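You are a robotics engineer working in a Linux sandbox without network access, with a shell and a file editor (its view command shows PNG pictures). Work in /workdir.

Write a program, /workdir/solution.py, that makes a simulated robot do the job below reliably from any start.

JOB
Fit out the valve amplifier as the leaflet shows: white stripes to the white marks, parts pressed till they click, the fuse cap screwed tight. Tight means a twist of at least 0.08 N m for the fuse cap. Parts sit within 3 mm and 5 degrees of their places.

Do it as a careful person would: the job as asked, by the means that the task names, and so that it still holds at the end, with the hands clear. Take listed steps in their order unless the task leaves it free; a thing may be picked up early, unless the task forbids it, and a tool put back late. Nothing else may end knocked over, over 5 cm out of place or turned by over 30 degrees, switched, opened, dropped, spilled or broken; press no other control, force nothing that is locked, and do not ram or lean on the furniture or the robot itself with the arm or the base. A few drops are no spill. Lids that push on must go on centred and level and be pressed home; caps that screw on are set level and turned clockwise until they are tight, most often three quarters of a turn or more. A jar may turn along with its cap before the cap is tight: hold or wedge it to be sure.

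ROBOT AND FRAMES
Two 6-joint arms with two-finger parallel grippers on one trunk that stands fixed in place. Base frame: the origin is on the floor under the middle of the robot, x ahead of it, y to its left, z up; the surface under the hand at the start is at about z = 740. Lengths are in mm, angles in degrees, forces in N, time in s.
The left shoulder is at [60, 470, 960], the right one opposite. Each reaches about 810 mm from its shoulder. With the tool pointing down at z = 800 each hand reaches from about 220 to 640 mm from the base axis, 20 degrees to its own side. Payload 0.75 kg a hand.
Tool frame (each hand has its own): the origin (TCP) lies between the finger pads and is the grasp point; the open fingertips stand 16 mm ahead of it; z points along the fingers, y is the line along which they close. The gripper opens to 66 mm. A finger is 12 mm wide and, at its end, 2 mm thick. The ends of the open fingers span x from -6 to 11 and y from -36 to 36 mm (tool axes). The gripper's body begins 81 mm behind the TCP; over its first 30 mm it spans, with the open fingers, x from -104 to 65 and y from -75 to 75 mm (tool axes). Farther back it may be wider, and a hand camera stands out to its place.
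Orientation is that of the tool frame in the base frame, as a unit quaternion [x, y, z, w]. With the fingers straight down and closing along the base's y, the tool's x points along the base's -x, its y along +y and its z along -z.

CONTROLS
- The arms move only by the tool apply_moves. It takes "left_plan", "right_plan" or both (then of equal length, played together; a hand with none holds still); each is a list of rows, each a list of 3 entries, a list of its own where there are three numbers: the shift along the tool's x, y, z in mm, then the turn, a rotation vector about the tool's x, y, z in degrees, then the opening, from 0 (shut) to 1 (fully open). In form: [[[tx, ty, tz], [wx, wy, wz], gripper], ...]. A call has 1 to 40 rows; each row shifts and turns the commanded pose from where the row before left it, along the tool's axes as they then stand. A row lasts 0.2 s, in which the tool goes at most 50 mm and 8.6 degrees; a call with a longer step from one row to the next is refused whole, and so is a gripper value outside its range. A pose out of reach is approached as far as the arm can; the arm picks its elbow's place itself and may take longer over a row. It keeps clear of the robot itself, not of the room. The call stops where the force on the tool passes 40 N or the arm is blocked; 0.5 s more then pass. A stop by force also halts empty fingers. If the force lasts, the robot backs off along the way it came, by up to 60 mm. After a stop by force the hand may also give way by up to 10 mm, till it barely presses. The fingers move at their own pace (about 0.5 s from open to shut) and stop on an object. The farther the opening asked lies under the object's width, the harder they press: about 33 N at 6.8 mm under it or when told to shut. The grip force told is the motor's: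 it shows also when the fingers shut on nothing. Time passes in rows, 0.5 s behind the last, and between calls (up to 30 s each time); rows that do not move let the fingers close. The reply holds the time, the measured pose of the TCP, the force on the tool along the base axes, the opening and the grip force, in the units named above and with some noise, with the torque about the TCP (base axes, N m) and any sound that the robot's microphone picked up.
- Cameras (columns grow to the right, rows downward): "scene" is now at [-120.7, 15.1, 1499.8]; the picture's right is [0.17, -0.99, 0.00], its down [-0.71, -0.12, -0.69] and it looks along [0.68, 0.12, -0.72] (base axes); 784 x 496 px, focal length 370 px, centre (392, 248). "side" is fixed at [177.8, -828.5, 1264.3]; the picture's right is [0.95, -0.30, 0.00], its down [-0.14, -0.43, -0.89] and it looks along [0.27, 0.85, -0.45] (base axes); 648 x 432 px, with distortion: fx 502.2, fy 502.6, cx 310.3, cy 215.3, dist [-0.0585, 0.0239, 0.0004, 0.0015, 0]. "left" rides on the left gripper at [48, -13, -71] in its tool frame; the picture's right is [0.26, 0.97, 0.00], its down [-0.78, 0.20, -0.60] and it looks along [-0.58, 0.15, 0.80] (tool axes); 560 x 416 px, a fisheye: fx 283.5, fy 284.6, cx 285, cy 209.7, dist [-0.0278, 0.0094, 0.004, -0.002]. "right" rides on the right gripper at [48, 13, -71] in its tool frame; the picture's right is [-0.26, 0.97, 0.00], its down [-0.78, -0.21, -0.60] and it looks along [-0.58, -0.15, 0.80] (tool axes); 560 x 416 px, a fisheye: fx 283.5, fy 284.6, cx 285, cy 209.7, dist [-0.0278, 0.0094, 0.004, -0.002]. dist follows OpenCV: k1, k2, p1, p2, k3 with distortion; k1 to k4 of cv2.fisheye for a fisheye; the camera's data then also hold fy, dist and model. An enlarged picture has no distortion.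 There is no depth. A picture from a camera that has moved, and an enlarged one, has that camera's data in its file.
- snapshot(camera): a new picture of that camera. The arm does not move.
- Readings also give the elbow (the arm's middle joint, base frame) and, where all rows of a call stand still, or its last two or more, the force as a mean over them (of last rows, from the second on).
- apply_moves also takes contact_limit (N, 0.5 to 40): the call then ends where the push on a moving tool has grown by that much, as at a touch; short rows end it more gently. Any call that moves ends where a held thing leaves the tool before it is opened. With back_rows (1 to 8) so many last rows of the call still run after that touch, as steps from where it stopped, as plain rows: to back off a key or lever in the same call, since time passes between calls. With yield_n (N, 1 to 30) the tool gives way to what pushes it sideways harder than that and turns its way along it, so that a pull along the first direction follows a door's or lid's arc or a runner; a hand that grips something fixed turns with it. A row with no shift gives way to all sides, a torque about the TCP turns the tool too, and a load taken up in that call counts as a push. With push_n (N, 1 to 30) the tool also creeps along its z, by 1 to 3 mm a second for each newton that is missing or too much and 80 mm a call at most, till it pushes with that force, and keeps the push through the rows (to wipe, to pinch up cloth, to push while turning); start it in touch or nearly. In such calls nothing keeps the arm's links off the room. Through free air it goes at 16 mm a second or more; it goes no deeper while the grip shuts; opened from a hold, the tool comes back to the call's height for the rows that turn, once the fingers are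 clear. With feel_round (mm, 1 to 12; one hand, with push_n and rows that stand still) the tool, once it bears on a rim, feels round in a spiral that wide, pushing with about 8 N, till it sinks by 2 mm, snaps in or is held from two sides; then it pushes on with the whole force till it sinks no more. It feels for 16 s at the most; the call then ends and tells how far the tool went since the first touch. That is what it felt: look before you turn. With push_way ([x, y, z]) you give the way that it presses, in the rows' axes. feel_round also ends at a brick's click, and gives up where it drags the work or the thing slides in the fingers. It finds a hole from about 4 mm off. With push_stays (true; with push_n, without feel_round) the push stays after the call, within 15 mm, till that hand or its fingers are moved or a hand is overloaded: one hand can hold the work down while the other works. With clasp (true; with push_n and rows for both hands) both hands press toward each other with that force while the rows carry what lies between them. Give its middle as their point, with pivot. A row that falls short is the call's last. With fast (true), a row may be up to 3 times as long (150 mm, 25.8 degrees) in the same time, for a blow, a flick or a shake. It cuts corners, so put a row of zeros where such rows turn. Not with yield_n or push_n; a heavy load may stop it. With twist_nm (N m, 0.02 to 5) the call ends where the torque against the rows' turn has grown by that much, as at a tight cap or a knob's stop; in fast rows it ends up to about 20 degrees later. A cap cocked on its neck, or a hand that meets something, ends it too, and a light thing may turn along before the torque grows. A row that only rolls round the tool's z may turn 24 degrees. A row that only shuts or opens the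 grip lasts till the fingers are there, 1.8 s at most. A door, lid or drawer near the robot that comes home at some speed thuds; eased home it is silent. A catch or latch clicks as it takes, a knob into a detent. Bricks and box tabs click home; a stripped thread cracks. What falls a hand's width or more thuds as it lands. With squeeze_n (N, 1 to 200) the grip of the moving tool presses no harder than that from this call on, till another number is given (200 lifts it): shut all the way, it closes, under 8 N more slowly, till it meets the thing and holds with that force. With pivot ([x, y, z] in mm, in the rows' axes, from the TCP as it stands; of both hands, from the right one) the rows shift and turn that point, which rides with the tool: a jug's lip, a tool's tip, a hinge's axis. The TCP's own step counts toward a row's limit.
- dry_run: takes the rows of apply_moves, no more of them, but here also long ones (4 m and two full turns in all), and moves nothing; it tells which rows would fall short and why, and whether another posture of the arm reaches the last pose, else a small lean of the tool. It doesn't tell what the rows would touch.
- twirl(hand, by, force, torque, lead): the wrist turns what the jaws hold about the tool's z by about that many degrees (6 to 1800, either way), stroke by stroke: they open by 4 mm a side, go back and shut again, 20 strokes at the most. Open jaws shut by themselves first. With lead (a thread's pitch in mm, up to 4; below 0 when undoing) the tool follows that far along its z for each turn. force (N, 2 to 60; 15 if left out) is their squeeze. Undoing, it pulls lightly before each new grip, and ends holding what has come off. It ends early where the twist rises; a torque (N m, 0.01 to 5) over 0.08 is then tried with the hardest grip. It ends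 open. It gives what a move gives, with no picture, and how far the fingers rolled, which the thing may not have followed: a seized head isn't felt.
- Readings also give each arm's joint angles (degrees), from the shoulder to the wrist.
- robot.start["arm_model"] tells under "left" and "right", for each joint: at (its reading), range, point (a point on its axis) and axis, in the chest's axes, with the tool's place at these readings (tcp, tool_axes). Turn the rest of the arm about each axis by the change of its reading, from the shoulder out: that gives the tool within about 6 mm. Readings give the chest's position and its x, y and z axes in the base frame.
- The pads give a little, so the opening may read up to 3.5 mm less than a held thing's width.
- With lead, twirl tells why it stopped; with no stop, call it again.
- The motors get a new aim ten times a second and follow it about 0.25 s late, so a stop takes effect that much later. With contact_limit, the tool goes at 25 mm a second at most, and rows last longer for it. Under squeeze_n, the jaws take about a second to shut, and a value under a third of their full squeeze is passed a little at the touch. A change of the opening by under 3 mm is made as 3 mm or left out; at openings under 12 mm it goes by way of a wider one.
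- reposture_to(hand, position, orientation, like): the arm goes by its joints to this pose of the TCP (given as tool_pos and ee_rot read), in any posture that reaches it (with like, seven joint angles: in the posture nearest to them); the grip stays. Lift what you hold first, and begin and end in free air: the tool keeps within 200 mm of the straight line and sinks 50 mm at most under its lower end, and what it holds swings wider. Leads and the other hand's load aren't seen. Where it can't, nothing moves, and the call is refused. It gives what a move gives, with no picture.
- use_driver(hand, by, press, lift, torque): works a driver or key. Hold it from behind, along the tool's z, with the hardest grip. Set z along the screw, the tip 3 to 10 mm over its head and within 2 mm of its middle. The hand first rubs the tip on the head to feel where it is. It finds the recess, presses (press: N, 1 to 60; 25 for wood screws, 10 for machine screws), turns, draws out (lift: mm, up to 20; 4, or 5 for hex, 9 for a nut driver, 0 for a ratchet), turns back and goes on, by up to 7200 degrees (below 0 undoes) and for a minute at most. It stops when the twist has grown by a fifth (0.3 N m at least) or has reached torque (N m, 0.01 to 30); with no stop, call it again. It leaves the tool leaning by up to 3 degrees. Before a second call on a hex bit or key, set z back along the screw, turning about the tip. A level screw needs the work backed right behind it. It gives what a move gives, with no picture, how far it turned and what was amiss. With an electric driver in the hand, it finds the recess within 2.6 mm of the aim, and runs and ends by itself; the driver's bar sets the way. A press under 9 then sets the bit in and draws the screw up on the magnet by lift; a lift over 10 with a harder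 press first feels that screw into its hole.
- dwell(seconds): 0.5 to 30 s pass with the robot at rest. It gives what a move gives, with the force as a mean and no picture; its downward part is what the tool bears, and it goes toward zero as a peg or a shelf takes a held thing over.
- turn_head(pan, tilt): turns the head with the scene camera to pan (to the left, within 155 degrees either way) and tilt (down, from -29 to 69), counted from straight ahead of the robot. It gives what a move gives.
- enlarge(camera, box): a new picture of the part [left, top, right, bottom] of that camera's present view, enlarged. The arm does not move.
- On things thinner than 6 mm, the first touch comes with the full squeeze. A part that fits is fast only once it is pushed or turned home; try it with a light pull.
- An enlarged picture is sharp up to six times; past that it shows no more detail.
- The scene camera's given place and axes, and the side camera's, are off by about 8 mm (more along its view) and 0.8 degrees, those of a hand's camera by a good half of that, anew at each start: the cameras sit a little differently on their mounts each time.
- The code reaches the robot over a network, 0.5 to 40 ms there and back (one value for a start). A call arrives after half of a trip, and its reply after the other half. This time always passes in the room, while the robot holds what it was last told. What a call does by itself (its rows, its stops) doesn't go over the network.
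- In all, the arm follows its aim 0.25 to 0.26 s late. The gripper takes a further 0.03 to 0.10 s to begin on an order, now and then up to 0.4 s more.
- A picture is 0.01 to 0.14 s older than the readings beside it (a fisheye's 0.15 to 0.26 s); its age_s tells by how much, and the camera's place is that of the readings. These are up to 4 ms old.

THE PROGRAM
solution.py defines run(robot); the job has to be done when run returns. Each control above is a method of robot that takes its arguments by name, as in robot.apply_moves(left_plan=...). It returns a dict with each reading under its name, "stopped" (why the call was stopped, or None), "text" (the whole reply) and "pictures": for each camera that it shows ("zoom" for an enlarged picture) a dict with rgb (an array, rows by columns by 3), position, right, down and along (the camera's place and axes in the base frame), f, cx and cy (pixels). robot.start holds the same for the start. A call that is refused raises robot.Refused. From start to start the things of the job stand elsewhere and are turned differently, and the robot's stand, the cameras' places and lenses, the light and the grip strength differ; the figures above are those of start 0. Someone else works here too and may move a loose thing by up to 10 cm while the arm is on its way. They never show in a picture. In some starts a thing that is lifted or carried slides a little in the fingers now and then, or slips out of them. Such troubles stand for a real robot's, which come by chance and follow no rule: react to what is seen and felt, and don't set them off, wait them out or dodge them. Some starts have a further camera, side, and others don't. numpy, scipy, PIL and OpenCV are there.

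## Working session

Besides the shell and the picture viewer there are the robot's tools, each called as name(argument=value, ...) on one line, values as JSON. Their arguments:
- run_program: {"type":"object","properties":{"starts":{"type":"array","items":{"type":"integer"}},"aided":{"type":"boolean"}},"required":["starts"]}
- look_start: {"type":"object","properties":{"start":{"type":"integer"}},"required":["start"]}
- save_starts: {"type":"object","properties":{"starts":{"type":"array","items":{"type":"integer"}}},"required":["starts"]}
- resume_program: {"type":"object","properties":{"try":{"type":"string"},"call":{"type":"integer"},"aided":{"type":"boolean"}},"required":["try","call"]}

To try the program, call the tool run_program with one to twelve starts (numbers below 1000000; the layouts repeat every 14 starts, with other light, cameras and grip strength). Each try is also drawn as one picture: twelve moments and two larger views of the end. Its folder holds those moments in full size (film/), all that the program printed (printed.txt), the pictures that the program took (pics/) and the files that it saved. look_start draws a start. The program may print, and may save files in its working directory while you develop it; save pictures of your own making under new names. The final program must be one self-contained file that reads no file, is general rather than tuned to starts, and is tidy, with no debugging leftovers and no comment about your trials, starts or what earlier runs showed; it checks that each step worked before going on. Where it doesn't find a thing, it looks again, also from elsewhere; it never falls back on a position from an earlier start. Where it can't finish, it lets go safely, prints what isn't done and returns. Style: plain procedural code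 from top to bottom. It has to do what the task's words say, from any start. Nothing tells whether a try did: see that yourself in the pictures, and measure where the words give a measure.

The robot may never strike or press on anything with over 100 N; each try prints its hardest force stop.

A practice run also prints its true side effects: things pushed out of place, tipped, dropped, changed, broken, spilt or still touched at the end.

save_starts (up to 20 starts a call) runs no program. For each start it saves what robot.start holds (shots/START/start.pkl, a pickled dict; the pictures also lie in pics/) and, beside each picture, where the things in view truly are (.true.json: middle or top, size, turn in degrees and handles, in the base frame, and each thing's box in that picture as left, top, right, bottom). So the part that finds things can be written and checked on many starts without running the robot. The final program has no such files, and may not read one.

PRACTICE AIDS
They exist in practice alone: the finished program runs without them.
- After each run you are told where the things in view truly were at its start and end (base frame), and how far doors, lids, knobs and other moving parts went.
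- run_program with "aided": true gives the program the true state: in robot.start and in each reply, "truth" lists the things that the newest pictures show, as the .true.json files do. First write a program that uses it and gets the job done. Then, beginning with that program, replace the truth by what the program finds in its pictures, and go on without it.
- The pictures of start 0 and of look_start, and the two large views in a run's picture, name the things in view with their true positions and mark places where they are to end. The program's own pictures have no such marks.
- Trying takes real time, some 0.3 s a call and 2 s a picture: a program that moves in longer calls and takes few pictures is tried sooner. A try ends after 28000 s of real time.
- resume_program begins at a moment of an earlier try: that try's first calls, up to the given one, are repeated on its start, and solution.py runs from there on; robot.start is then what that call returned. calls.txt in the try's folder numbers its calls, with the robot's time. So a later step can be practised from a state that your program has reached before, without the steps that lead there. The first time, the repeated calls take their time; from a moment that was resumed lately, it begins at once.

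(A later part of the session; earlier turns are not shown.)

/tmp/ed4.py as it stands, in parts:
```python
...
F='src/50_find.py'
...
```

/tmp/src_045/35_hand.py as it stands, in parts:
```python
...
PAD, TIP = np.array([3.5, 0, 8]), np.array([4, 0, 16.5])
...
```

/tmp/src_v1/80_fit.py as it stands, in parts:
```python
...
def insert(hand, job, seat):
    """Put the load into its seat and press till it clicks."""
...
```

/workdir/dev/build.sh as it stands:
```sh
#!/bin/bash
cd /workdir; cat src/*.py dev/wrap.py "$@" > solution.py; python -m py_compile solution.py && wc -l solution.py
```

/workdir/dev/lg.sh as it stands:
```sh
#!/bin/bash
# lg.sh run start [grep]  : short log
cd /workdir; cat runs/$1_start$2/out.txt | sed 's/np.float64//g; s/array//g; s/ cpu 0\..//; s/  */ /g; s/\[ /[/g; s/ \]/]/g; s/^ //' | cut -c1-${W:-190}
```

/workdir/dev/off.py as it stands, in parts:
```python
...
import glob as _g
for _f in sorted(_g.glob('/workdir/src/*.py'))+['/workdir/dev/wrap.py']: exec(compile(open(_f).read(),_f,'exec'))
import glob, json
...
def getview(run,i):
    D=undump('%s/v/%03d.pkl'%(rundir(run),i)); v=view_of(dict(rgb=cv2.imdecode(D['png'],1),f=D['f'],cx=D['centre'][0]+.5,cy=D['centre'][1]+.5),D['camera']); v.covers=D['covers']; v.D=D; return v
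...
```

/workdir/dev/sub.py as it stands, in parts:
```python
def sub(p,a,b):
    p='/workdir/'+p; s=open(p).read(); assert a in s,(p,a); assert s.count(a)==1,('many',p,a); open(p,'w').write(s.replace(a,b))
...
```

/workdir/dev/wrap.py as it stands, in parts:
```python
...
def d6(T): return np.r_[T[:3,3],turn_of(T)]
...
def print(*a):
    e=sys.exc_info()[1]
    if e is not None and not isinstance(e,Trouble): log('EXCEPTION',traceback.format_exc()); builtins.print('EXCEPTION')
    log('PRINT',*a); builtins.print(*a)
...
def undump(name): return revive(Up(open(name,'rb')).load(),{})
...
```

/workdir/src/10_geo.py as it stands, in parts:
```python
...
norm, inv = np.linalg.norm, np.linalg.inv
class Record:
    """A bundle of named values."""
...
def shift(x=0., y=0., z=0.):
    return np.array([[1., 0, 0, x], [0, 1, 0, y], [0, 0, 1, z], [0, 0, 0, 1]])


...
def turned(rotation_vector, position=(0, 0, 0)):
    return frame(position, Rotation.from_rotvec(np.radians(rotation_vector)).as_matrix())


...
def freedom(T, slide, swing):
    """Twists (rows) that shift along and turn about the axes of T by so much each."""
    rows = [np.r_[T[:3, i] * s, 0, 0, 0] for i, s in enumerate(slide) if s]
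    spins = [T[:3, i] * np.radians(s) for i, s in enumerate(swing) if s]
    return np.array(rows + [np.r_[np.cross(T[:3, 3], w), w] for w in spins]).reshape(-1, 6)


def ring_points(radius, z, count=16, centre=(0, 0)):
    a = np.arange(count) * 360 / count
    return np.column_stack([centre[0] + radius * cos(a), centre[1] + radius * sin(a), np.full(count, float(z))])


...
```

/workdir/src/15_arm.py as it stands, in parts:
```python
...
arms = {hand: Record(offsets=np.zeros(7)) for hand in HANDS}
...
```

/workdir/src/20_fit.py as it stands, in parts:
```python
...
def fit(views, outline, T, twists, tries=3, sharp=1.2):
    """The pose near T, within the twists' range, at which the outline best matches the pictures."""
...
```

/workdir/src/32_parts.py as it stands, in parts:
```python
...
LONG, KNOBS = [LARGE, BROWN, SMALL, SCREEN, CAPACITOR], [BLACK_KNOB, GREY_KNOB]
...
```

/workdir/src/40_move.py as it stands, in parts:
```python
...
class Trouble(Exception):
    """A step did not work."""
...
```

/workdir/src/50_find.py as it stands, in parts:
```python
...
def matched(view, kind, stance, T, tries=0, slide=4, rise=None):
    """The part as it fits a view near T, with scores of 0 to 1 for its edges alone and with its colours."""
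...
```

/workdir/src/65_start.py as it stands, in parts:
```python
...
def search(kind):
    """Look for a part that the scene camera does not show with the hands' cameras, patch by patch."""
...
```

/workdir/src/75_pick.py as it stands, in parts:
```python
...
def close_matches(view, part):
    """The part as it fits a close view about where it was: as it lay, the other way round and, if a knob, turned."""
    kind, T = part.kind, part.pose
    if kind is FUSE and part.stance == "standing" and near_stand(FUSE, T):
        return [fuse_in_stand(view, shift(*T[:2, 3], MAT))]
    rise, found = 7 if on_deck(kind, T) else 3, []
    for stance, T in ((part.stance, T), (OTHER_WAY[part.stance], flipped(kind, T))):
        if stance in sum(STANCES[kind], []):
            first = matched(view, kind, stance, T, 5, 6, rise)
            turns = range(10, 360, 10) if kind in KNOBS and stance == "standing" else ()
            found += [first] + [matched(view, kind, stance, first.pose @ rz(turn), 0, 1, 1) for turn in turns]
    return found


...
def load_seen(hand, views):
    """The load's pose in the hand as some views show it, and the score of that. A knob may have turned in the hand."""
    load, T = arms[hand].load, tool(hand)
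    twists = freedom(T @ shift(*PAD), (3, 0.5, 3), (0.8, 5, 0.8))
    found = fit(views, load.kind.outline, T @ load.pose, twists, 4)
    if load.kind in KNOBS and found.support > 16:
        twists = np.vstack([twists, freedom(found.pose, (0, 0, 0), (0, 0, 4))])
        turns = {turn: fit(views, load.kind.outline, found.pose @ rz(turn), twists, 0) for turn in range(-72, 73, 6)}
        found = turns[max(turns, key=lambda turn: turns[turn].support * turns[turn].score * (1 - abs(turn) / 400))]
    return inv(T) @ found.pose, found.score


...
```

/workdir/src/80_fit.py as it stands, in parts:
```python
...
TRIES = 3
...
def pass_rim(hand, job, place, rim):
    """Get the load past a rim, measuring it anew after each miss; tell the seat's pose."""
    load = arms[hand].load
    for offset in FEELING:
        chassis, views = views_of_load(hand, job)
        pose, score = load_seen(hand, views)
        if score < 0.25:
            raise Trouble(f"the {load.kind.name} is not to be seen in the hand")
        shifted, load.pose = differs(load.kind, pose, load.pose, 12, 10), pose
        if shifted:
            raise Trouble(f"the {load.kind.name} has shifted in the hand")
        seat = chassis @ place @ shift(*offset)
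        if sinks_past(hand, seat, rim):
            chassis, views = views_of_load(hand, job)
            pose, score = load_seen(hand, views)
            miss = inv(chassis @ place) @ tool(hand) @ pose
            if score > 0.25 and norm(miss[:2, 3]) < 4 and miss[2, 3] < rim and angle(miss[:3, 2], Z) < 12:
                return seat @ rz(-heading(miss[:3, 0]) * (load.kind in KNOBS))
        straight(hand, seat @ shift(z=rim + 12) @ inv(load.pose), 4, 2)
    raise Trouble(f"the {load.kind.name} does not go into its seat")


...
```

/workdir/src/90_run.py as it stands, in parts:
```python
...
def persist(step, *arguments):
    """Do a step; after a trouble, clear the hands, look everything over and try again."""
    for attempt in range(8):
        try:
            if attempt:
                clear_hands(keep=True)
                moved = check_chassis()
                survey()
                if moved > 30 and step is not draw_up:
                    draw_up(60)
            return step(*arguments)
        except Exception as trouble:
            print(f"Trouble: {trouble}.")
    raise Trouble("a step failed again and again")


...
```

```bash
cd /workdir; cat > /tmp/t3.py <<'E'
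import glob,re
rows=[]
for d in sorted(glob.glob('/workdir/runs/04[0-6]_start*')):
    try: T=open(d+'/out.txt').read()
    except: continue
    for seg in T.split('======== JOB ')[1:]:
        m=re.findall(r"plan_handover \['(\w+)'\] \('z(\d+) t(-?\d+) turn(-?\d+)', 'cost ([\d.]+)'",seg)
        if not m: continue
        h,z,t,turn,c=m[-1]
        sc=re.findall(r'load_seen score ([\d.]+) sup (\d+)',seg.split('line_up')[-1])[:1]
        tr=re.findall(r'TROUBLE (.*?) in \[',seg)
        rows.append((float(c),int(t),d[-12:],seg[:14].strip(),sc,seg.count('sinks_past') ,tr))
for r in sorted(rows,key=lambda r:-r[1])[:45]: print(r)
print(len(rows))
E
python /tmp/t3.py; sed -n '/^def seat_costs/,/^def best_rest/p' src/60_plan.py
```

```text
(12.2, 42, '046_start311', '10 large valve', [('0.24', '22')], 0, ['the large valve is not to be seen in the hand'])
(13.3, 42, '046_start313', '5 small valve', [('0.42', '28')], 1, [])
(9.6, 36, '046_start316', '5 small valve', [('0.27', '12')], 1, ['the small valve is not to be seen in the hand'])
(8.2, 30, '045_start306', '10 large valve', [('0.23', '18')], 0, ['the large valve is not to be seen in the hand'])
(9.5, 30, '046_start314', '7 brown-based', [('0.43', '40')], 1, [])
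(7.9, 30, '046_start319', '10 large valve', [('0.36', '51')], 1, [])
(6.8, 24, '045_start302', '5 small valve', [('0.43', '28')], 1, [])
(6.6, 24, '045_start302', '7 brown-based', [('0.38', '32')], 4, [])
(8.1, 24, '045_start304', '6 small valve', [('0.50', '44')], 1, [])
(7.8, 24, '045_start304', '11 large valve', [('0.48', '76')], 1, [])
(10.7, 24, '045_start309', '5 small valve', [('0.39', '23')], 1, [])
(6.5, 24, '046_start313', '10 large valve', [('0.44', '63')], 1, [])
(7.9, 24, '046_start318', '11 large valve', [('0.49', '77')], 1, [])
(3.9, 12, '045_start309', '10 large valve', [('0.49', '79')], 1, [])
(2.7, 6, '045_start307', '9 screen\n 906.', [('0.57', '64')], 2, [])
(2.1, 6, '045_start308', '8 screen\n 804.', [('0.60', '68')], 2, [])
(1.7, 0, '045_start300', '6 small valve', [('0.43', '37')], 1, [])
(0.7, 0, '045_start300', '9 screen\n 918.', [('0.77', '94')], 2, [])
(3.1, 0, '045_start300', '11 large valve', [('0.48', '86')], 1, ['a move was stopped (stopped in row 4 (right hand): the force on the tool passed its limit at 40 N (the readings are from after the stop); the commanded pose is now the measured one)'])
(1.6, 0, '045_start302', '6 small valve', [('0.59', '66')], 1, [])
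(1.2, 0, '045_start302', '11 large valve', [('0.68', '109')], 1, [])
(1.2, 0, '045_start304', '3 capacitor\n 3', [('0.85', '117')], 1, [])
(1.3, 0, '045_start304', '4 capacitor\n 4', [('0.80', '100')], 1, [])
(1.9, 0, '045_start304', '5 small valve', [('0.61', '56')], 1, [])
(0.9, 0, '045_start304', '8 screen\n 812.', [('0.55', '69')], 2, [])
(0.7, 0, '045_start305', '6 small valve', [('0.55', '67')], 1, [])
(0.8, 0, '045_start305', '9 screen\n1010.', [('0.61', '66')], 2, [])
(2.4, 0, '045_start305', '11 large valve', [('0.56', '104')], 1, [])
(1.4, 0, '045_start306', '6 small valve', [('0.52', '59')], 1, [])
(1.2, 0, '045_start306', '9 screen\n 893.', [('0.77', '93')], 2, [])
(1.5, 0, '045_start307', '6 small valve', [('0.57', '60')], 1, [])
(1.3, 0, '045_start308', '4 capacitor\n 4', [('0.71', '86')], 1, [])
(1.2, 0, '045_start308', '5 small valve', [('0.53', '51')], 1, [])
(2.4, 0, '045_start308', '7 brown-based', [('0.54', '71')], 1, [])
(1.0, 0, '045_start309', '6 small valve', [('0.51', '54')], 1, [])
(0.7, 0, '045_start309', '9 screen\n 967.', [('0.72', '88')], 2, [])
(1.6, 0, '045_start309', '11 large valve', [('0.38', '67')], 2, [])
(1.6, 0, '046_start311', '6 small valve', [('0.52', '59')], 1, [])
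(1.2, 0, '046_start311', '9 screen\n1316.', [('0.67', '80')], 2, [])
(0.9, 0, '046_start311', '10 large valve', [('0.58', '105')], 1, [])
(1.3, 0, '046_start311', '11 large valve', [('0.59', '92')], 2, [])
(1.1, 0, '046_start313', '6 small valve', [('0.58', '63')], 1, [])
(1.9, 0, '046_start314', '6 small valve', [('0.55', '62')], 1, [])
(1.2, 0, '046_start314', '9 screen\n1012.', [('0.78', '106')], 2, [])
(1.5, 0, '046_start316', '5 small valve', [('0.49', '56')], 1, [])
184
def seat_costs(hand, job, holds):
    """The cost of fitting a job's part with each of the grasps; some reach should be left for corrections."""
    seat, tilt = world.chassis @ job.pose, atan2(holds[:, 2, 0], -holds[:, 2, 2])
    over, farther = lifted(job.rims[0] + 25), shift(*12 * unit((seat[:3, 3] - SHOULDER[hand]) * [1, 1, 0]))
    cost = pose_costs(hand, seat @ holds, width_at(job.kind, GRIPS[job.kind][0]) + 7, [over])
    cost += np.minimum(strain(posture(hand, farther @ over(seat @ holds))), 6)
    return cost + (tilt / 18) ** 2 + np.maximum(tilt, 0) / 10 + np.where(np.abs(tilt) > 56, np.inf, 0)


def seat_grasps(hand, job):
    """The grasps with which a hand can fit a job's part, and their costs, cheapest first."""
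    _, holds = grasps([GRIPS[job.kind][0]], range(-48, 49, 6), (90, 270) if job.kind is COVER else range(0, 360, 15))
    cost = seat_costs(hand, job, holds)
    order = np.argsort(cost)[:(cost < 18).sum()]
    return holds[order], cost[order]


def spun(kind, holds):
    """For each grasp, all that are as good as it on a part that looks the same when turned."""
    return np.array([rz(spin) for spin in SPINS.get(kind, [0])]) @ holds[:, None]


def cheapest(options):
    return min((option for option in options if option.cost < 40), key=lambda option: option.cost, default=None)


def pick_options(hand, part, holds, extra, width, aside=0, **more):
    """The best of the grasps (which cost so much extra and lie so far aside) with the fingers opened more and less."""
    poses, options = part.pose @ holds, []
    extra = extra + np.nan_to_num(np.abs(posture(hand, poses) - joints(hand)).max(-1)) / 250
    for room in (12, 7) if len(holds) else ():
        opening = min(width + room, OPENING)
        tight = np.interp(room / 2 - np.abs(aside), (-2.5, 0.5, 3.5, 6), (7, 2.5, 0.7, 0))
        i, cost = best_pose(hand, poses, extra + tight, opening, [backed(25), lifted(30)])
        options.append(Record(hand=hand, part=part, hold=holds[i], cost=cost, opening=opening, width=width, **more))
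    return options


def leaning(holds, cost, leans):
    """The grasps leaned sideways by each of some angles, with the room left to the upper finger, and their costs."""
    holds = [shift(z=abs(lean) / 8) @ holds @ shift(*PAD) @ rx(lean) @ shift(*-PAD - (0, lean / 7, abs(lean) / 4))
             for lean in leans]
    return np.vstack(holds), np.concatenate([cost + abs(lean) / 2.5 for lean in leans])


def picks_to_fit(hand, part, seats):
    """Picks of a standing part with the grasps (and their costs) by which the hand can fit it."""
    holds, width = spun(part.kind, seats[0][:80]), width_at(part.kind, GRIPS[part.kind][0])
    return pick_options(hand, part, holds.reshape(-1, 4, 4), np.repeat(seats[1][:80], holds.shape[1]), width, fits=True)


def upright(part):
    """Whether a part is one to take from above, as it is to be fitted."""
    return part.kind not in LONG and part.stance == "standing"


def picks_to_move(hand, part):
    """Picks of any part that is only to be set down elsewhere."""
    if not upright(part):
        return picks_across(hand, part, 0)
    height = GRIPS[part.kind][0]
    rows, holds = grasps([height], range(-48, 49, 6), (90, 270) if part.kind is COVER else range(0, 360, 15))
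    leans = (0, -6, 6, -12, 12, -17, 17) if part.kind is COVER else [0]
    holds, cost = leaning(holds, ((rows[:, 1] + 24) / 18) ** 2, leans)
    return pick_options(hand, part, holds, cost, width_at(part.kind, height), fits=False)


def picks_across(hand, part, again=7):
    """Picks of a part across its body or by its foot; again: the cost of one that leaves no room at its top."""
    up, lying = heading(part.pose[2, :3]), part.stance == "lying"
    tilts = np.outer(range(140, 181, 10) if part.stance == "inverted" else range(40, 141, 10), (-1, 1)).ravel()
    turns = [up + side + flip for side in range(-51, 52, 3) for flip in (0, 180)] if lying else range(0, 360, 20)
    asides = np.array([0, -3, 3, -6, 6] if lying else [0])
    nudges = np.array([rz(up) @ shift(y=aside) @ rz(-up) for aside in asides])
    _, low, high = GRIPS[part.kind]
    options = []
    for rank, height in enumerate(low + high):
        rows, holds = grasps([height], tilts, turns, (13, 14.5) if part.kind is FUSE else (6, 10, 13))
        poses = part.pose @ holds
        tilt, slope = np.abs(rows[:, 1]), 90 - acos(np.abs(poses[:, 2, 1]))
        passable = (height in low) & (tilt > 75) & ((tilt < 105) | (part.kind is not SCREEN))
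        extra = (((tilt - 95) / 35) ** 2 + (slope / 22) ** 2 + np.interp(rows[:, 3], (6, 10, 13), (0, 0.4, 2))
                 + again * ~passable + 0.3 * rank)
        able = (poses[:, 2, 2] < -0.3) & np.isfinite(strain(posture(hand, poses, 0)))
        options += pick_options(hand, part, (nudges[:, None] @ holds[able]).reshape(-1, 4, 4),
                                np.tile(extra[able], len(asides)), width_at(part.kind, height),
                                np.repeat(asides, able.sum()), fits=False)
    return options


def best_pick(parts, choose, *left_out):
    """The cheapest way to pick up one of the parts; choose(hand, part) tells the ways there are."""
    options = []
    for part in parts:
        map_room(part, *left_out)
        options += [option for hand in HANDS for option in choose(hand, part)]
    map_room()
    return cheapest(options)


def best_push(hand, part, way):
    """The pose from which shut fingertips best push a lying part sideways by a shift, and its cost."""
    middle, radius = middle_of(part.kind, part.pose), width_at(part.kind, part.kind.height / 2) / 2
    rows = np.array(list(itertools.product((0, 15, 30), range(0, 60, 10), range(0, 360, 30), (-20, 0, 20))))
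    poses = np.array([aimed(hand, middle - (radius * cos(rise) + 3) * unit(way) + radius * sin(rise) * Z, *lean)
                      for rise, *lean in rows]) @ shift(*-TIP)
    map_room(part)
    later = pose_costs(hand, shift(*way) @ poses, 0, [lifted(30)])
    later += 3 * crowding(clearance(carry(shift(*way + 3 * Z) @ part.pose, part.kind.points)[None]))
    map_room()
    i, cost = best_pose(hand, poses, later / 2 + rows[:, 0] / 30, 0, [lifted(25), backed(25)])
    return poses[i], cost


def free_rests(kind, stance, keep_off):
    """Poses in which a part can rest on the table or a mat with room round it."""
    low, high = bench()
    places = np.array([shift(x, y, floor_under((x, y, 0)) - MAT) for x in range(290, 640, 25)
                       for y in np.arange(low + 50, high - 50, 25)])
    turns = np.array([resting(kind, stance, 0, 0, yaw) for yaw in range(0, 360, 30)])
    rests = (places[:, None] @ turns).reshape(-1, 4, 4)
    ground = carry(rests, kind.points[::2])
    ground[..., 2] = np.repeat(places[:, 2, 3], len(turns))[:, None] + MAT + 10
    free = clearance(ground) >= 20
    for solid in keep_off:
        free[free] = gap(ground[free], [solid]) > 15
    return rests[free]


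def best_rest(hand, stance, job, keep_off):
```

```bash
cd /workdir; sed -n '/^def best_rest/,$p' src/60_plan.py; cat src/65_start.py | sed -n '/^def survey/,$p'
```

```text
def best_rest(hand, stance, job, keep_off):
    """Where the hand had best set its load down: if for a job, where a hand can pick it up and fit it."""
    load = arms[hand].load
    rests = free_rests(load.kind, stance, keep_off)
    extra = norm(rests[:, :2, 3] - tool(hand)[:2, 3], axis=1) / 200
    if stance == "lying":
        on_table = rests[:, 2, 3] < TABLE + load.kind.radius + 1
        extra += 4 * on_table + np.maximum(norm(rests[:, :2, 3] - SHOULDER[hand][:2], axis=1) - 500, 0) / 30
        slants = np.array([0, 20, 35, 50])        # held by its top, it is let down foot first
        heel = shift(load.kind.radius, 0, -load.kind.pins / 2)
        tips = [heel @ ry(-slant) @ inv(heel) @ rz(spin - heading(load.pose[2, :3]))
                for slant in slants for spin in (0, 180)]
        rests, extra = (rests[:, None] @ tips).reshape(-1, 4, 4), (extra[:, None] + np.repeat(slants, 2) / 5).ravel()
    elif job and stance == "standing":
        later = np.full(len(rests), np.inf)
        for taker in HANDS:
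            holds, costs = seat_grasps(taker, job)
            spare = grasps(GRIPS[job.kind][:1], range(-48, 1, 6), [90])[1]      # to move it once more
            holds, costs = np.vstack([holds, spare]), np.r_[costs, np.full(len(spare), costs.min(initial=50) + 12)]
            for i in np.unique(holds[:, 2, 0].round(2), return_index=True)[1]:
                cost = pose_costs(taker, rests @ holds[i], min(load.width + 12, OPENING), [backed(25), lifted(30)])
                later = np.minimum(later, cost + costs[i])
        extra += np.minimum(later, 25)
    i, cost = best_pose(hand, rests @ inv(load.pose), extra, min(load.width + 12, OPENING), [lifted(30)])
    if cost > 40:
        raise Trouble(f"there is no place for the {load.kind.name}")
    return rests[i]


ORIENTATIONS = np.array([frame((0, 0, 0), R) for R in Rotation.random(1500, random_state=1).as_matrix()])


def hands_apart(giver, relative, way_in, opening):
    """The least gap between the hands while one comes to a pose in the other's frame and the other backs off."""
    width = arms[giver].width
    taker = hand_points(OTHER[giver], opening)
    coming = np.array([shift(*way_in * d) @ relative for d in (0, 20, 45)])
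    staying = np.array([shift(z=d) @ relative for d in (0, 20, 45)])
    return min(gap(carry(coming, taker), hand_solids(giver, np.eye(4), width)).min(),
               gap(carry(staying, taker), hand_solids(giver, np.eye(4), width + 12)).min())


def meeting(giver, relative, way_in, target):
    """The best pose of the giver's tool for a handover after which the other arm goes to a posture."""
    taker, load = OTHER[giver], arms[giver].load
    middle = middle_of(load.kind, load.pose)
    places = np.array([shift(x, y, z) for x in (330, 420) for y in (-60, 40, 140) for z in (1010, 1090)])
    poses = (places[:, None] @ ORIENTATIONS @ shift(*-middle)).reshape(-1, 4, 4)
    poses = poses[np.isfinite(strain(posture(giver, poses)))]
    cost, close, apart = 0, {}, {}
    for hand, here, off, near in ((giver, poses, poses @ shift(z=-60), joints(giver)),
                                  (taker, poses @ relative, poses @ shift(*way_in * 55) @ relative, target)):
        q, far = close[hand], apart[hand] = posture(hand, here), posture(hand, off)
        cost = cost + strain(q) + strain(far) + np.nan_to_num((np.abs(q - near) + 3 * np.abs(q - far)).max(-1)) / 120
    for i in np.argsort(cost)[:min(25, (cost < 12).sum())]:
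        points = {hand: arm_points(hand, close[hand][i], OPENING, arms[hand].load) for hand in HANDS}
        solids = {hand: arm_solids(hand, close[hand][i], OPENING) + placed(poses[i], solids_of(load)) for hand in HANDS}
        if all(clearance(points[hand][None] - 25 * Z)[0] >= 20 and points[hand][:, 0].min() > 60
               and gap(points[hand], forearm_solids(OTHER[hand], close[OTHER[hand]][i])) > 30
               and way_is_free(hand, [apart[hand][i], HOME[hand]], OPENING, None, solids[OTHER[hand]])
               for hand in HANDS):
            return poses[i], cost[i]
    return None, np.inf


def plan_handover(giver, job):
    """The best way to pass the held part into a grasp with which the other hand can fit it."""
    taker, load = OTHER[giver], arms[giver].load
    width = width_at(job.kind, GRIPS[job.kind][0])
    opening, way_in, options, tried = min(width + 14, OPENING), load.pose[:3, 2], [], []
    for hold, seat_cost in zip(*seat_grasps(taker, job)):
        if options and (len(options) > 7 or seat_cost > cheapest(options).cost - 1):
            break
        if any(np.allclose(hold, variant) for variant in tried):
            continue
        variants = spun(job.kind, hold[None])[0]
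        rooms = np.array([hands_apart(giver, load.pose @ variant, way_in, opening) for variant in variants])
        tried += list(variants)
        target = posture(taker, world.chassis @ job.pose @ hold)
        for i in np.argsort(-rooms)[:min(3, (rooms > 1.5).sum())]:
            pose, cost = meeting(giver, load.pose @ variants[i], way_in, target)
            if pose is not None:
                options.append(Record(pose=pose, hold=variants[i], opening=opening, width=width,
                                      cost=seat_cost + cost + crowding(rooms[i])))
    return cheapest(options)
def survey():
    """Look the whole table over for the trays, the leaflet and the parts that are still to be fitted.
    The part that a hand's camera has just measured keeps that pose."""
    park(*HANDS)
    tiles = (look("scene", np.array([(x, y, LYING) for x in xs for y in ys]))
             for xs in ((240, 540), (510, 830)) for ys in ((200, 570), (-130, 240), (-470, -90)))
    plan = plan_view(tiles, (220, -520), (860, 620))
    find_trays(plan)
    find_leaflet(plan)
    known, wanted = [part for part in world.loose if part in world.measured], wanted_kinds()
    for part in known:
        wanted.remove(part.kind)
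    cover_up(plan, bodies(known))
    found = find_parts(plan, wanted, [part for part in world.loose if part not in known])
    world.loose = known + [part for part in found
                           if is_clear(part) or part.kind is not FUSE or part.stance == "standing"]
    map_room()


def look_down(hand, spot, radius, height):
    """A view from the hand's camera, as steeply from above as it gets, of a patch of the table, or None."""
    eyes = np.array([aimed(hand, spot, tilt, roll, 0) @ shift(-25, 0, -height)
                     for tilt in range(0, 60, 10) for roll in (0, 180)])
    eyes = np.array([along(C[:3, 3], spot - C[:3, 3], C[:3, 0]) for C in eyes @ arms[hand].mount])
    postures = posture(hand, eyes @ inv(arms[hand].mount))
    cost = strain(postures) + (eyes[:, 2, 2] + 1) * 10 + np.nan_to_num(np.abs(postures - joints(hand)).max(1)) / 200
    if not np.isfinite(cost.min()):
        return None
    park(OTHER[hand])
    travel(hand, postures[cost.argmin()], 2)
    return look(hand, ball(spot, radius)[[0, 1, 3, 4]])


def search(kind):
    """Look for a part that the scene camera does not show with the hands' cameras, patch by patch."""
    side, found = 1 if kind.pins or kind is SCREEN else -1, []
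    spots = [(x, side * y, LYING) for y in (230, 430, 0, -230, -430) for x in (620, 380)]
    for spot in np.array([world.chassis[:3, 3], *spots]):
        view = look_down("left" if spot[1] > 0 else "right", spot, 170, 250)
        if view:
            found += find_parts(plan_view([view], spot[:2] - 175, spot[:2] + 175, world.loose), [kind])
        if any(map(is_clear, found)):
            break
    if not found:
        world.refuted = []
        raise Trouble(f"the {kind.name} is not to be seen")
    world.loose.append(max(found, key=lambda part: part.score))
    map_room()
```

```bash
cd /workdir; W=190 sh dev/lg.sh 046 319 | awk '/JOB 6/,/JOB 7/' | grep -v "chassis_fit" | grep -v "bear_down.*, [24]\]" | cut -c1-150
```

```text
685.6 #370 ======== JOB 6 small valve
685.6 #370 CHECKPOINT job 6
685.6 #370 make_room [] 
696.4 #373 look_closely v103 small valve lying 56/55l 42/30l moved [-1. 1. 1.] 6
702.9 #375 look_closely v104 small valve lying 58/53l 52/21l moved [2. -2. -0.] 0
711.9 #382 close_on ['left', (20.8)] (True, 19.6)
713.6 #383 pick_up [] ('small valve', 'left', 'z10 t-130 turn96', 'cost 7.1', False, ([740.9, 390.4, 749.5]), 'q', ([0.8, 64.9, 42.6, 34.1, 43.4, -64.
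713.6 #384 fit v105 left load_seen score 0.59 sup 32 moved [-2.1 -0.5 -3.2 -0.7 0.3 -0.]
713.6 #384 lies_as_it_did ['left'] (True, (0.59), 'z13 t-130 turn96')
718.4 #386 fit v106 scene show score 0.62 sup 36 moved [-1.2 -0. -0.5 -0.3 1.9 -0.]
718.4 #386 stripe_turn [] (58.6, 1, [(0.0, 0), (0.0, 0), (1.36, 58)])
718.4 #386 find_stripe ['left', 1] None
718.4 #386 plan_handover ['left'] ('z45 t-0 turn-30', 'cost 0.9', ([338.1, 57.9, 1083.1]))
721.1 #388 fit v107 left load_seen score 0.39 sup 22 moved [0.6 0.2 0.6 -2.2 -2.7 0.]
721.1 #388 lies_as_it_did ['left'] (np.False_, (0.39), 'z12 t-127 turn37')
721.1 #389 fit v108 left load_seen score 0.39 sup 22 moved [0.1 -0. 0.2 -0. -0.3 0.]
721.1 #389 lies_as_it_did ['left'] (True, (0.39), 'z12 t-127 turn37')
723.6 #391 fit v109 scene show score 0.48 sup 29 moved [-0. 1.2 -1.7 0.7 1.9 0.]
723.6 #391 stripe_turn [] (-7.3, 1, [(0.0, 0), (0.0, 0), (1.29, -7)])
723.6 #391 find_stripe ['left', 1] None
723.6 #391 plan_handover ['left'] ('z45 t-0 turn15', 'cost 0.9', ([328.7, 59.7, 1083.7]))
725.9 #393 fit v110 left load_seen score 0.45 sup 24 moved [1.1 -0.8 1.9 0.7 -1. -0.]
725.9 #393 lies_as_it_did ['left'] (True, (0.45), 'z10 t-127 turn45')
732.2 #395 fit v111 right hand_over score 0.43 sup 22 moved [-2.3 2.1 -1.4 1.1 4.4 0.]
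738.0 #398 close_on ['right', (20.4)] (True, 18.6)
744.6 #401 CHECKPOINT taken
744.6 #401 stripe_turn [] (0.0, 0, [(0.0, 0)])
746.6 #403 fit v112 scene show score 0.73 sup 49 moved [1.9 1.5 -0.7 0. -0.3 -0.]
746.6 #403 stripe_turn [] (4.4, 1, [(0.0, 0), (1.01, 4)])
749.4 #405 fit v113 scene show score 0.71 sup 49 moved [-1.7 3.6 -0.6 -0.1 -0.2 -0.]
749.4 #405 stripe_turn [] (4.1, 2, [(0.0, 0), (1.01, 4), (0.69, 3)])
749.4 #405 find_stripe ['right', 2] None
753.2 #406 line_up ['right'] ('z45 t0 turn11', 'q', ([57.1, 31.3, 79.4, -0.2, 69.4, -133.5]))
753.2 #409 fit v115 right load_seen score 0.55 sup 58 moved [-0.2 1. -2.4 3.6 0.5 -0.]
753.2 #409 LOAD views 2 foot [0.6 0.6 24.7] lean [0.4 -3.4] change [-0.2 1. -2.4 3.6 0.5 -0.]
760.5 #415 bear_down ['right', 6.5, 0] (([-0.1, 0.5, 7.9, 0.4, 0.2, 0.6]), 'F', ([2.6, 3.3, 10.6]), 'w', 18.4)
761.7 #416 bear_down ['right', 5.0, 0] (([-0.2, 0.7, 7.9, 0.3, 0.3, 0.4]), 'F', ([3. , 3.2, 13.]), 'w', 18.4)
763.9 #418 sinks_past ['right', 10] False
765.6 #422 fit v118 right load_seen score 0.48 sup 54 moved [0.1 0. 0.3 0.6 -0.2 -0.]
765.6 #422 LOAD views 2 foot [1. -0.4 20.5] lean [-0.2 -0.5] change [0.1 0. 0.3 0.6 -0.2 -0.]
772.8 #428 bear_down ['right', 6.5, 0] (([0.2, 1. , 8.3, 0.1, 0.1, 0.1]), 'F', ([0.6, 1.2, 7.4]), 'w', 18.4)
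774.7 #430 sinks_past ['right', 10] False
776.4 #434 fit v121 right load_seen score 0.50 sup 59 moved [-0.1 -0.1 -0.2 -0.2 -0. -0.]
776.4 #434 LOAD views 2 foot [-1.3 0.2 23.2] lean [0.3 0.1] change [-0.1 -0.1 -0.2 -0.2 -0. -0.]
779.9 #436 bear_down ['right', 6.5, 0] (([0.1, 0.8, 8. , -0.1, 0. , 0.2]), 'F', ([2.1, 2.4, 6.3]), 'w', 18.4)
781.9 #438 bear_down ['right', 5.0, 0] (([0.1, 0.8, 7.9, 0.2, -0.1, 0.4]), 'F', ([2.7, 3.1, 12.]), 'w', 18.4)
784.1 #440 sinks_past ['right', 10] False
785.9 #444 fit v124 right load_seen score 0.50 sup 58 moved [0.1 -0.1 0.1 -0.3 -0.1 0.]
785.9 #444 LOAD views 2 foot [0.3 -1.3 21.7] lean [-0.3 0.5] change [0.1 -0.1 0.1 -0.3 -0.1 0.]
793.0 #450 bear_down ['right', 6.5, 0] (([-0.7, 0.7, 8.2, 0.1, 0.2, -0.3]), 'F', ([1.2, 1.8, 6.6]), 'w', 18.4)
794.9 #452 sinks_past ['right', 10] False
796.6 #456 fit v127 right load_seen score 0.52 sup 62 moved [0.1 -0. -0.2 -0.7 -0. 0.]
796.6 #456 LOAD views 2 foot [0. 0.1 23.1] lean [0.1 0.6] change [0.1 -0. -0.2 -0.7 -0. 0.]
802.0 #460 bear_down ['right', 6.5, 0] (([-0.1, -0.8, 10.6, 0. , 0.2, 0.]), 'F', ([-1.4, -2.7, 10.3]), 'w', 18.4)
804.4 #462 sinks_past ['right', 10] False
805.9 #466 fit v130 right load_seen score 0.49 sup 54 moved [0.2 -0.5 0.4 0. -0.3 -0.]
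805.9 #466 LOAD views 2 foot [-1.8 -0.1 22.3] lean [-0.1 -0.1] change [0.2 -0.5 0.4 0. -0.3 -0.]
811.5 #470 bear_down ['right', 6.5, 0] (([-0.1, -0.2, 8.2, -0.1, 0.2, -0.]), 'F', ([1.2, 2. , 7.7]), 'w', 18.4)
813.3 #472 sinks_past ['right', 10] False
815.0 #476 fit v133 right load_seen score 0.48 sup 56 moved [0. 0.1 0.2 -1.1 -0.1 0.]
815.0 #476 LOAD views 2 foot [0.4 1.8 23.3] lean [0. 1.] change [0. 0.1 0.2 -1.1 -0.1 0.]
819.8 #479 bear_down ['right', 6.5, 0] (([0.1, 1.6, 7.8, 0.1, 0.1, 0.3]), 'F', ([0.3, -0.3, 7.2]), 'w', 18.4)
820.9 #480 bear_down ['right', 5.0, 0] (([0. , 1.7, 7.7, 0.1, 0.1, 0.4]), 'F', ([1.4, 1.2, 10.]), 'w', 18.4)
823.1 #482 sinks_past ['right', 10] False
824.8 #486 fit v136 right load_seen score 0.48 sup 51 moved [0.1 -0.2 -0.6 -0.6 0.1 0.]
824.8 #486 LOAD views 2 foot [-0.3 -0.8 21.4] lean [-0.1 0.4] change [0.1 -0.2 -0.6 -0.6 0.1 0.]
832.1 #492 bear_down ['right', 6.5, 0] (([-1.5, 0.2, 8.2, 0. , 0.2, 0.1]), 'F', ([2.1, 1.3, 3.9]), 'w', 18.4)
834.2 #494 bear_down ['right', 5.0, 0] (([-1.7, 0.5, 7.9, 0.2, 0.3, 0.6]), 'F', ([0. , 1.6, 8.6]), 'w', 18.4)
836.4 #496 sinks_past ['right', 10] False
838.1 #500 fit v139 right load_seen score 0.50 sup 55 moved [-0.1 0. 0.1 -0. 0.2 0.]
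838.1 #500 LOAD views 2 foot [0.8 -0.4 22.6] lean [0.1 -0.] change [-0.1 0. 0.1 -0. 0.2 0.]
841.7 #502 bear_down ['right', 6.5, 0] (([0.1, 0.8, 10.5, 0.2, -0. , -0.]), 'F', ([1.2, -0.2, 11.2]), 'w', 18.4)
844.1 #504 sinks_past ['right', 10] False
845.6 #508 fit v142 right load_seen score 0.50 sup 54 moved [0.1 -0.2 0.3 -0.4 -0.2 0.]
845.6 #508 LOAD views 2 foot [0.3 2. 23.6] lean [-0.1 0.2] change [0.1 -0.2 0.3 -0.4 -0.2 0.]
849.4 #510 bear_down ['right', 6.5, 0] (([1.4, -0.6, 8.1, -0. , -0.1, 0.3]), 'F', ([0.6, -0.9, 10.3]), 'w', 18.4)
851.2 #512 sinks_past ['right', 10] False
852.9 #516 fit v145 right load_seen score 0.51 sup 54 moved [0.1 -0.2 -0.2 -0.3 -0.1 0.]
852.9 #516 LOAD views 2 foot [-1.3 0.1 21.6] lean [-0.2 0.5] change [0.1 -0.2 -0.2 -0.3 -0.1 0.]
859.4 #521 bear_down ['right', 6.5, 0] (([-1.3, 1.1, 10.5, 0.3, 0.3, -0.2]), 'F', ([0.6, 2. , 10.3]), 'w', 18.4)
862.0 #523 sinks_past ['right', 10] False
863.5 #527 fit v148 right load_seen score 0.51 sup 54 moved [-0.1 -0.1 0.2 -0. 0.1 -0.]
863.5 #527 LOAD views 2 foot [-1.6 -1.6 21.8] lean [0.3 -0.2] change [-0.1 -0.1 0.2 -0. 0.1 -0.]
870.7 #533 bear_down ['right', 6.5, 0] (([-2.2, 0.6, 10.7, 0.2, 0.3, 0.1]), 'F', ([2.8, 4.1, 13.3]), 'w', 18.4)
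873.3 #535 sinks_past ['right', 10] False
874.8 #536 TROUBLE the small valve does not go into its seat in ['persist', 'fit_part', 'fit_part', 'seat_part', 'seat_part', 'pass_rim']
874.8 #536 PRINT Trouble: the small valve does not go into its seat.
881.7 #539 fit v150 scene check_chassis score 0.87 sup 486 moved [0. -0. -0. -0. -0. 0.]
881.7 #539 check_chassis [] ((0.1), ([347.2, 44.9, 788. , 0. , 0. , -89.9]))
881.7 #545 survey 10s 8 of 8 black k/s58(471,-261) brown-b/l50(622,360) large v/l58(748,291) large v/l48(598,499) screen/l76(371,295) screen/l69(471,2
881.7 #545 ======== JOB 6 small valve
881.7 #545 CHECKPOINT job 6
881.7 #545 CHECKPOINT taken
881.7 #545 stripe_turn [] (0.0, 0, [(0.0, 0)])
900.6 #547 fit v157 scene show score 0.75 sup 52 moved [1.1 1.1 1.3 0.6 -0.2 -0.]
900.6 #547 stripe_turn [] (-3.5, 1, [(0.0, 0), (1.04, -3)])
903.3 #549 fit v158 scene show score 0.68 sup 48 moved [-0.6 1.6 1.2 0.1 0.3 0.]
903.3 #549 stripe_turn [] (-4.1, 2, [(0.0, 0), (1.04, -3), (0.74, -5)])
903.3 #549 find_stripe ['right', 2] None
907.1 #550 line_up ['right'] ('z47 t-0 turn15', 'q', ([56.7, 31.4, 78.7, 0.3, 70. , -138.4]))
907.1 #553 fit v160 right load_seen score 0.48 sup 59 moved [-0.1 -0.1 -0.5 0.1 0.1 -0.]
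907.1 #553 LOAD views 2 foot [-0.1 0.3 26.7] lean [0.1 -0.1] change [-0.1 -0.1 -0.5 0.1 0.1 -0.]
914.7 #559 bear_down ['right', 6.5, 0] (([-0.4, 0.5, 6.9, -0.1, 0. , 0.]), 'F', ([-0.6, 0.2, 2.6]), 'w', 18.4)
915.6 #560 bear_down ['right', 5.0, 0] (([-0.3, -0.1, 5.3, -0.1, 0.1, 0.]), 'F', ([0.1, -0.4, 3.]), 'w', 18.4)
915.6 #560 sinks_past ['right', 10] True
915.6 #563 fit v163 right load_seen score 0.55 sup 66 moved [0.1 -0.1 -0. -0.6 0. 0.]
915.6 #563 LOAD views 2 foot [-0.1 0.3 5.8] lean [0.1 0.7] change [0.1 -0.1 -0. -0.6 0. 0.]
918.3 #564 bear_down ['right', -2] (([-0.3, 0.6, 1.6, -0.1, 0.1, -0.]), 'F', ([1.5, 1.8, 10.9]), 'w', 18.4)
919.6 #565 bear_down ['right', (-3.4), 5] (([-0.4, 0.9, 1.5, 0.2, 0.5, -0.3]), 'F', ([2. , 1.4, 17.7]), 'w', 18.4)
920.9 #566 bear_down ['right', (-3.5), 10] (([-0.4, 1. , 1.5, 0.1, 0.3, 0.]), 'F', ([-3. , -3. , 19.6]), 'w', 18.4)
920.9 #567 TEXT apply_moves None heard: snap
922.2 #567 bear_down ['right', (-3.5), 15] (([-0.2, 0.5, 0.9, 0.3, 0.1, 0.]), 'F', ([-1.3, -2.3, 24.3]), 'w', 18.4)
923.1 #568 bear_down ['right', (0.4), 5] (([0.1, 0.3, 0.3, -0.1, -0.1, 0.1]), 'F', ([-5.9, -7.9, 6.8]), 'w', 18.4)
923.1 #568 press_home ['right'] heard: snap
925.8 #570 ======== JOB 7 brown-based valve
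```

```bash
cd /workdir; rm -rf /tmp/src_046; cp -r src /tmp/src_046; cat > /tmp/e1.py <<'E'
import sys; sys.path.insert(0,'/workdir/dev')
from sub import *
sub('src/75_pick.py','''            first = matched(view, kind, stance, T, 5, 6, rise)
''','''            first = matched(view, kind, stance, T, 5, 6, rise)
            if kind.pins and stance == "standing":      # its inside is in the shade, so the colours tell little
                first.score = max(first.score, first.edges ** 2)
''')
sub('src/75_pick.py','''    """The load's pose in the hand as some views show it, and the score of that. A knob may have turned in the hand."""
    load, T = arms[hand].load, tool(hand)
    twists = freedom(T @ shift(*PAD), (3, 0.5, 3), (0.8, 5, 0.8))
    found = fit(views, load.kind.outline, T @ load.pose, twists, 4)
''','''    """The load's pose in the hand as some views show it, and the score of that. A long part may have slid between
    the pads, and a knob may have turned."""
    load, T = arms[hand].load, tool(hand)
    twists = freedom(T @ shift(*PAD), (3, 0.5, 3), (0.8, 5, 0.8))
    found = fit(views, load.kind.outline, T @ load.pose, twists, 4)
    if load.kind in LONG and found.score < 0.42:
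        wide = freedom(T @ shift(*PAD), (3, 1.5, 3), (2.5, 5, 2.5))
        slid = max((fit(views, load.kind.outline, T @ shift(x, 0, z) @ load.pose, wide)
                    for x, z, _ in [(0, 0, 0), *ring_points(11, 0, 6)]), key=lambda f: f.support * f.score)
        if slid.support > found.support + 11 and slid.score > found.score + 0.12:
            found = slid
''')
sub('src/80_fit.py','''        if score < 0.25:
            raise Trouble(f"the {load.kind.name} is not to be seen in the hand")
''','''        if score < 0.25:
            load.tries = TRIES
            raise Trouble(f"the {load.kind.name} is not to be seen in the hand")
''')
sub('src/90_run.py','for attempt in range(8):','for attempt in range(10):')
E
python /tmp/e1.py; diff -r /tmp/src_046 src; export OMP_NUM_THREADS=1 OPENBLAS_NUM_THREADS=1; cat > /tmp/t2.py <<'E'
exec(open('/workdir/dev/off.py').read())
import re,time
for d in sorted(glob.glob('/workdir/runs/04[56]_start*')):
    L=open(d+'/out.txt').read().splitlines()
    seen=set()
    for l in L:
        m=re.search(r'fit v(\d+) (\w+) load_seen score ([\d.]+) sup (\d+)',l)
        if not m or m[1] in seen: continue
        seen.add(m[1]); i=int(m[1])
        if float(m[3])>=0.42: continue
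        v=getview(d,i); hand=v.D['cam']; load=v.D['loads'][hand]
        if load.kind not in LONG: continue
        views=[v]; F=undump('%s/v/%03d_load_seen.pkl'%(d,i)); v.covers=F['covers']
        p='%s/v/%03d_load_seen.pkl'%(d,i+1)
        if os.path.exists(p):
            w=getview(d,i+1); G=undump(p)
            if w.D['cam']=='scene': w.covers,w.camera=G['covers'],G['camera']; views.append(w)
        T=v.D['tools'][hand]; pad=T@shift(*PAD); t=time.process_time()
        tool=lambda h:T; arms[hand]=Record(load=load); load.pose=inv(T)@F['T']
        pose,score=load_seen(hand,views)
        if score>float(m[3])+0.05: print(d[-12:],i,load.kind.name,len(views),m[3],m[4],'-> %.2f'%score,d6(shift(*-PAD)@pose@inv(load.pose)@shift(*PAD)),'%.1fs'%(time.process_time()-t),flush=True)
E
timeout 550 python /tmp/t2.py
```

```text
diff -r /tmp/src_046/75_pick.py src/75_pick.py
72a73,74
>             if kind.pins and stance == "standing":      # its inside is in the shade, so the colours tell little
>                 first.score = max(first.score, first.edges ** 2)
121c123,124
<     """The load's pose in the hand as some views show it, and the score of that. A knob may have turned in the hand."""
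---
>     """The load's pose in the hand as some views show it, and the score of that. A long part may have slid between
>     the pads, and a knob may have turned."""
124a128,133
>     if load.kind in LONG and found.score < 0.42:
>         wide = freedom(T @ shift(*PAD), (3, 1.5, 3), (2.5, 5, 2.5))
>         slid = max((fit(views, load.kind.outline, T @ shift(x, 0, z) @ load.pose, wide)
>                     for x, z, _ in [(0, 0, 0), *ring_points(11, 0, 6)]), key=lambda f: f.support * f.score)
>         if slid.support > found.support + 11 and slid.score > found.score + 0.12:
>             found = slid
diff -r /tmp/src_046/80_fit.py src/80_fit.py
119a120
>             load.tries = TRIES
diff -r /tmp/src_046/90_run.py src/90_run.py
69c69
<     for attempt in range(8):
---
>     for attempt in range(10):
045_start307 97 small valve 1 0.30 21 -> 0.63 [ 4.3  0.4  7.2 -0.3  7.5  4.7] 0.6s
046_start315 174 large valve 1 0.35 37 -> 0.62 [-1.1 -1.4 -0.6 -0.2  3.3 -6.6] 0.7s
046_start315 183 large valve 1 0.20 21 -> 0.61 [ 3.2 -1.7  7.9 -0.8 -5.9 -7.3] 0.7s
046_start315 188 large valve 2 0.21 39 -> 0.57 [-5.1  0.3  1.4  8.6  4.7 -4.6] 1.4s
046_start315 200 large valve 2 0.22 42 -> 0.56 [-5.5  0.   2.7  8.2  5.4 -4.5] 1.6s
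046_start315 212 large valve 2 0.24 45 -> 0.57 [-5.6  0.2  2.6  7.8  6.9 -4.6] 1.6s
046_start318 101 small valve 1 0.37 20 -> 0.57 [  2.9  -0.5 -11.3  -1.3   2.2  -2.1] 0.6s
```

```bash
cd /workdir; sh dev/build.sh dev/tr.py; python -c "import ast;ast.parse(open('solution.py').read())"; python dev/unused.py; awk 'length>120' src/*.py | wc -l
```

```text
2897 solution.py
unused top ['run', '_']
twice []
fuse_outline unused {'kind'}
find_trays unused {'eye'}
calibrate unused {'eye'}
fuse_in_stand unused {'eye'}
unread fields []
lines 2715 longest [120, 120, 120, 120, 120, 120, 120, 120] over120 0
0
```

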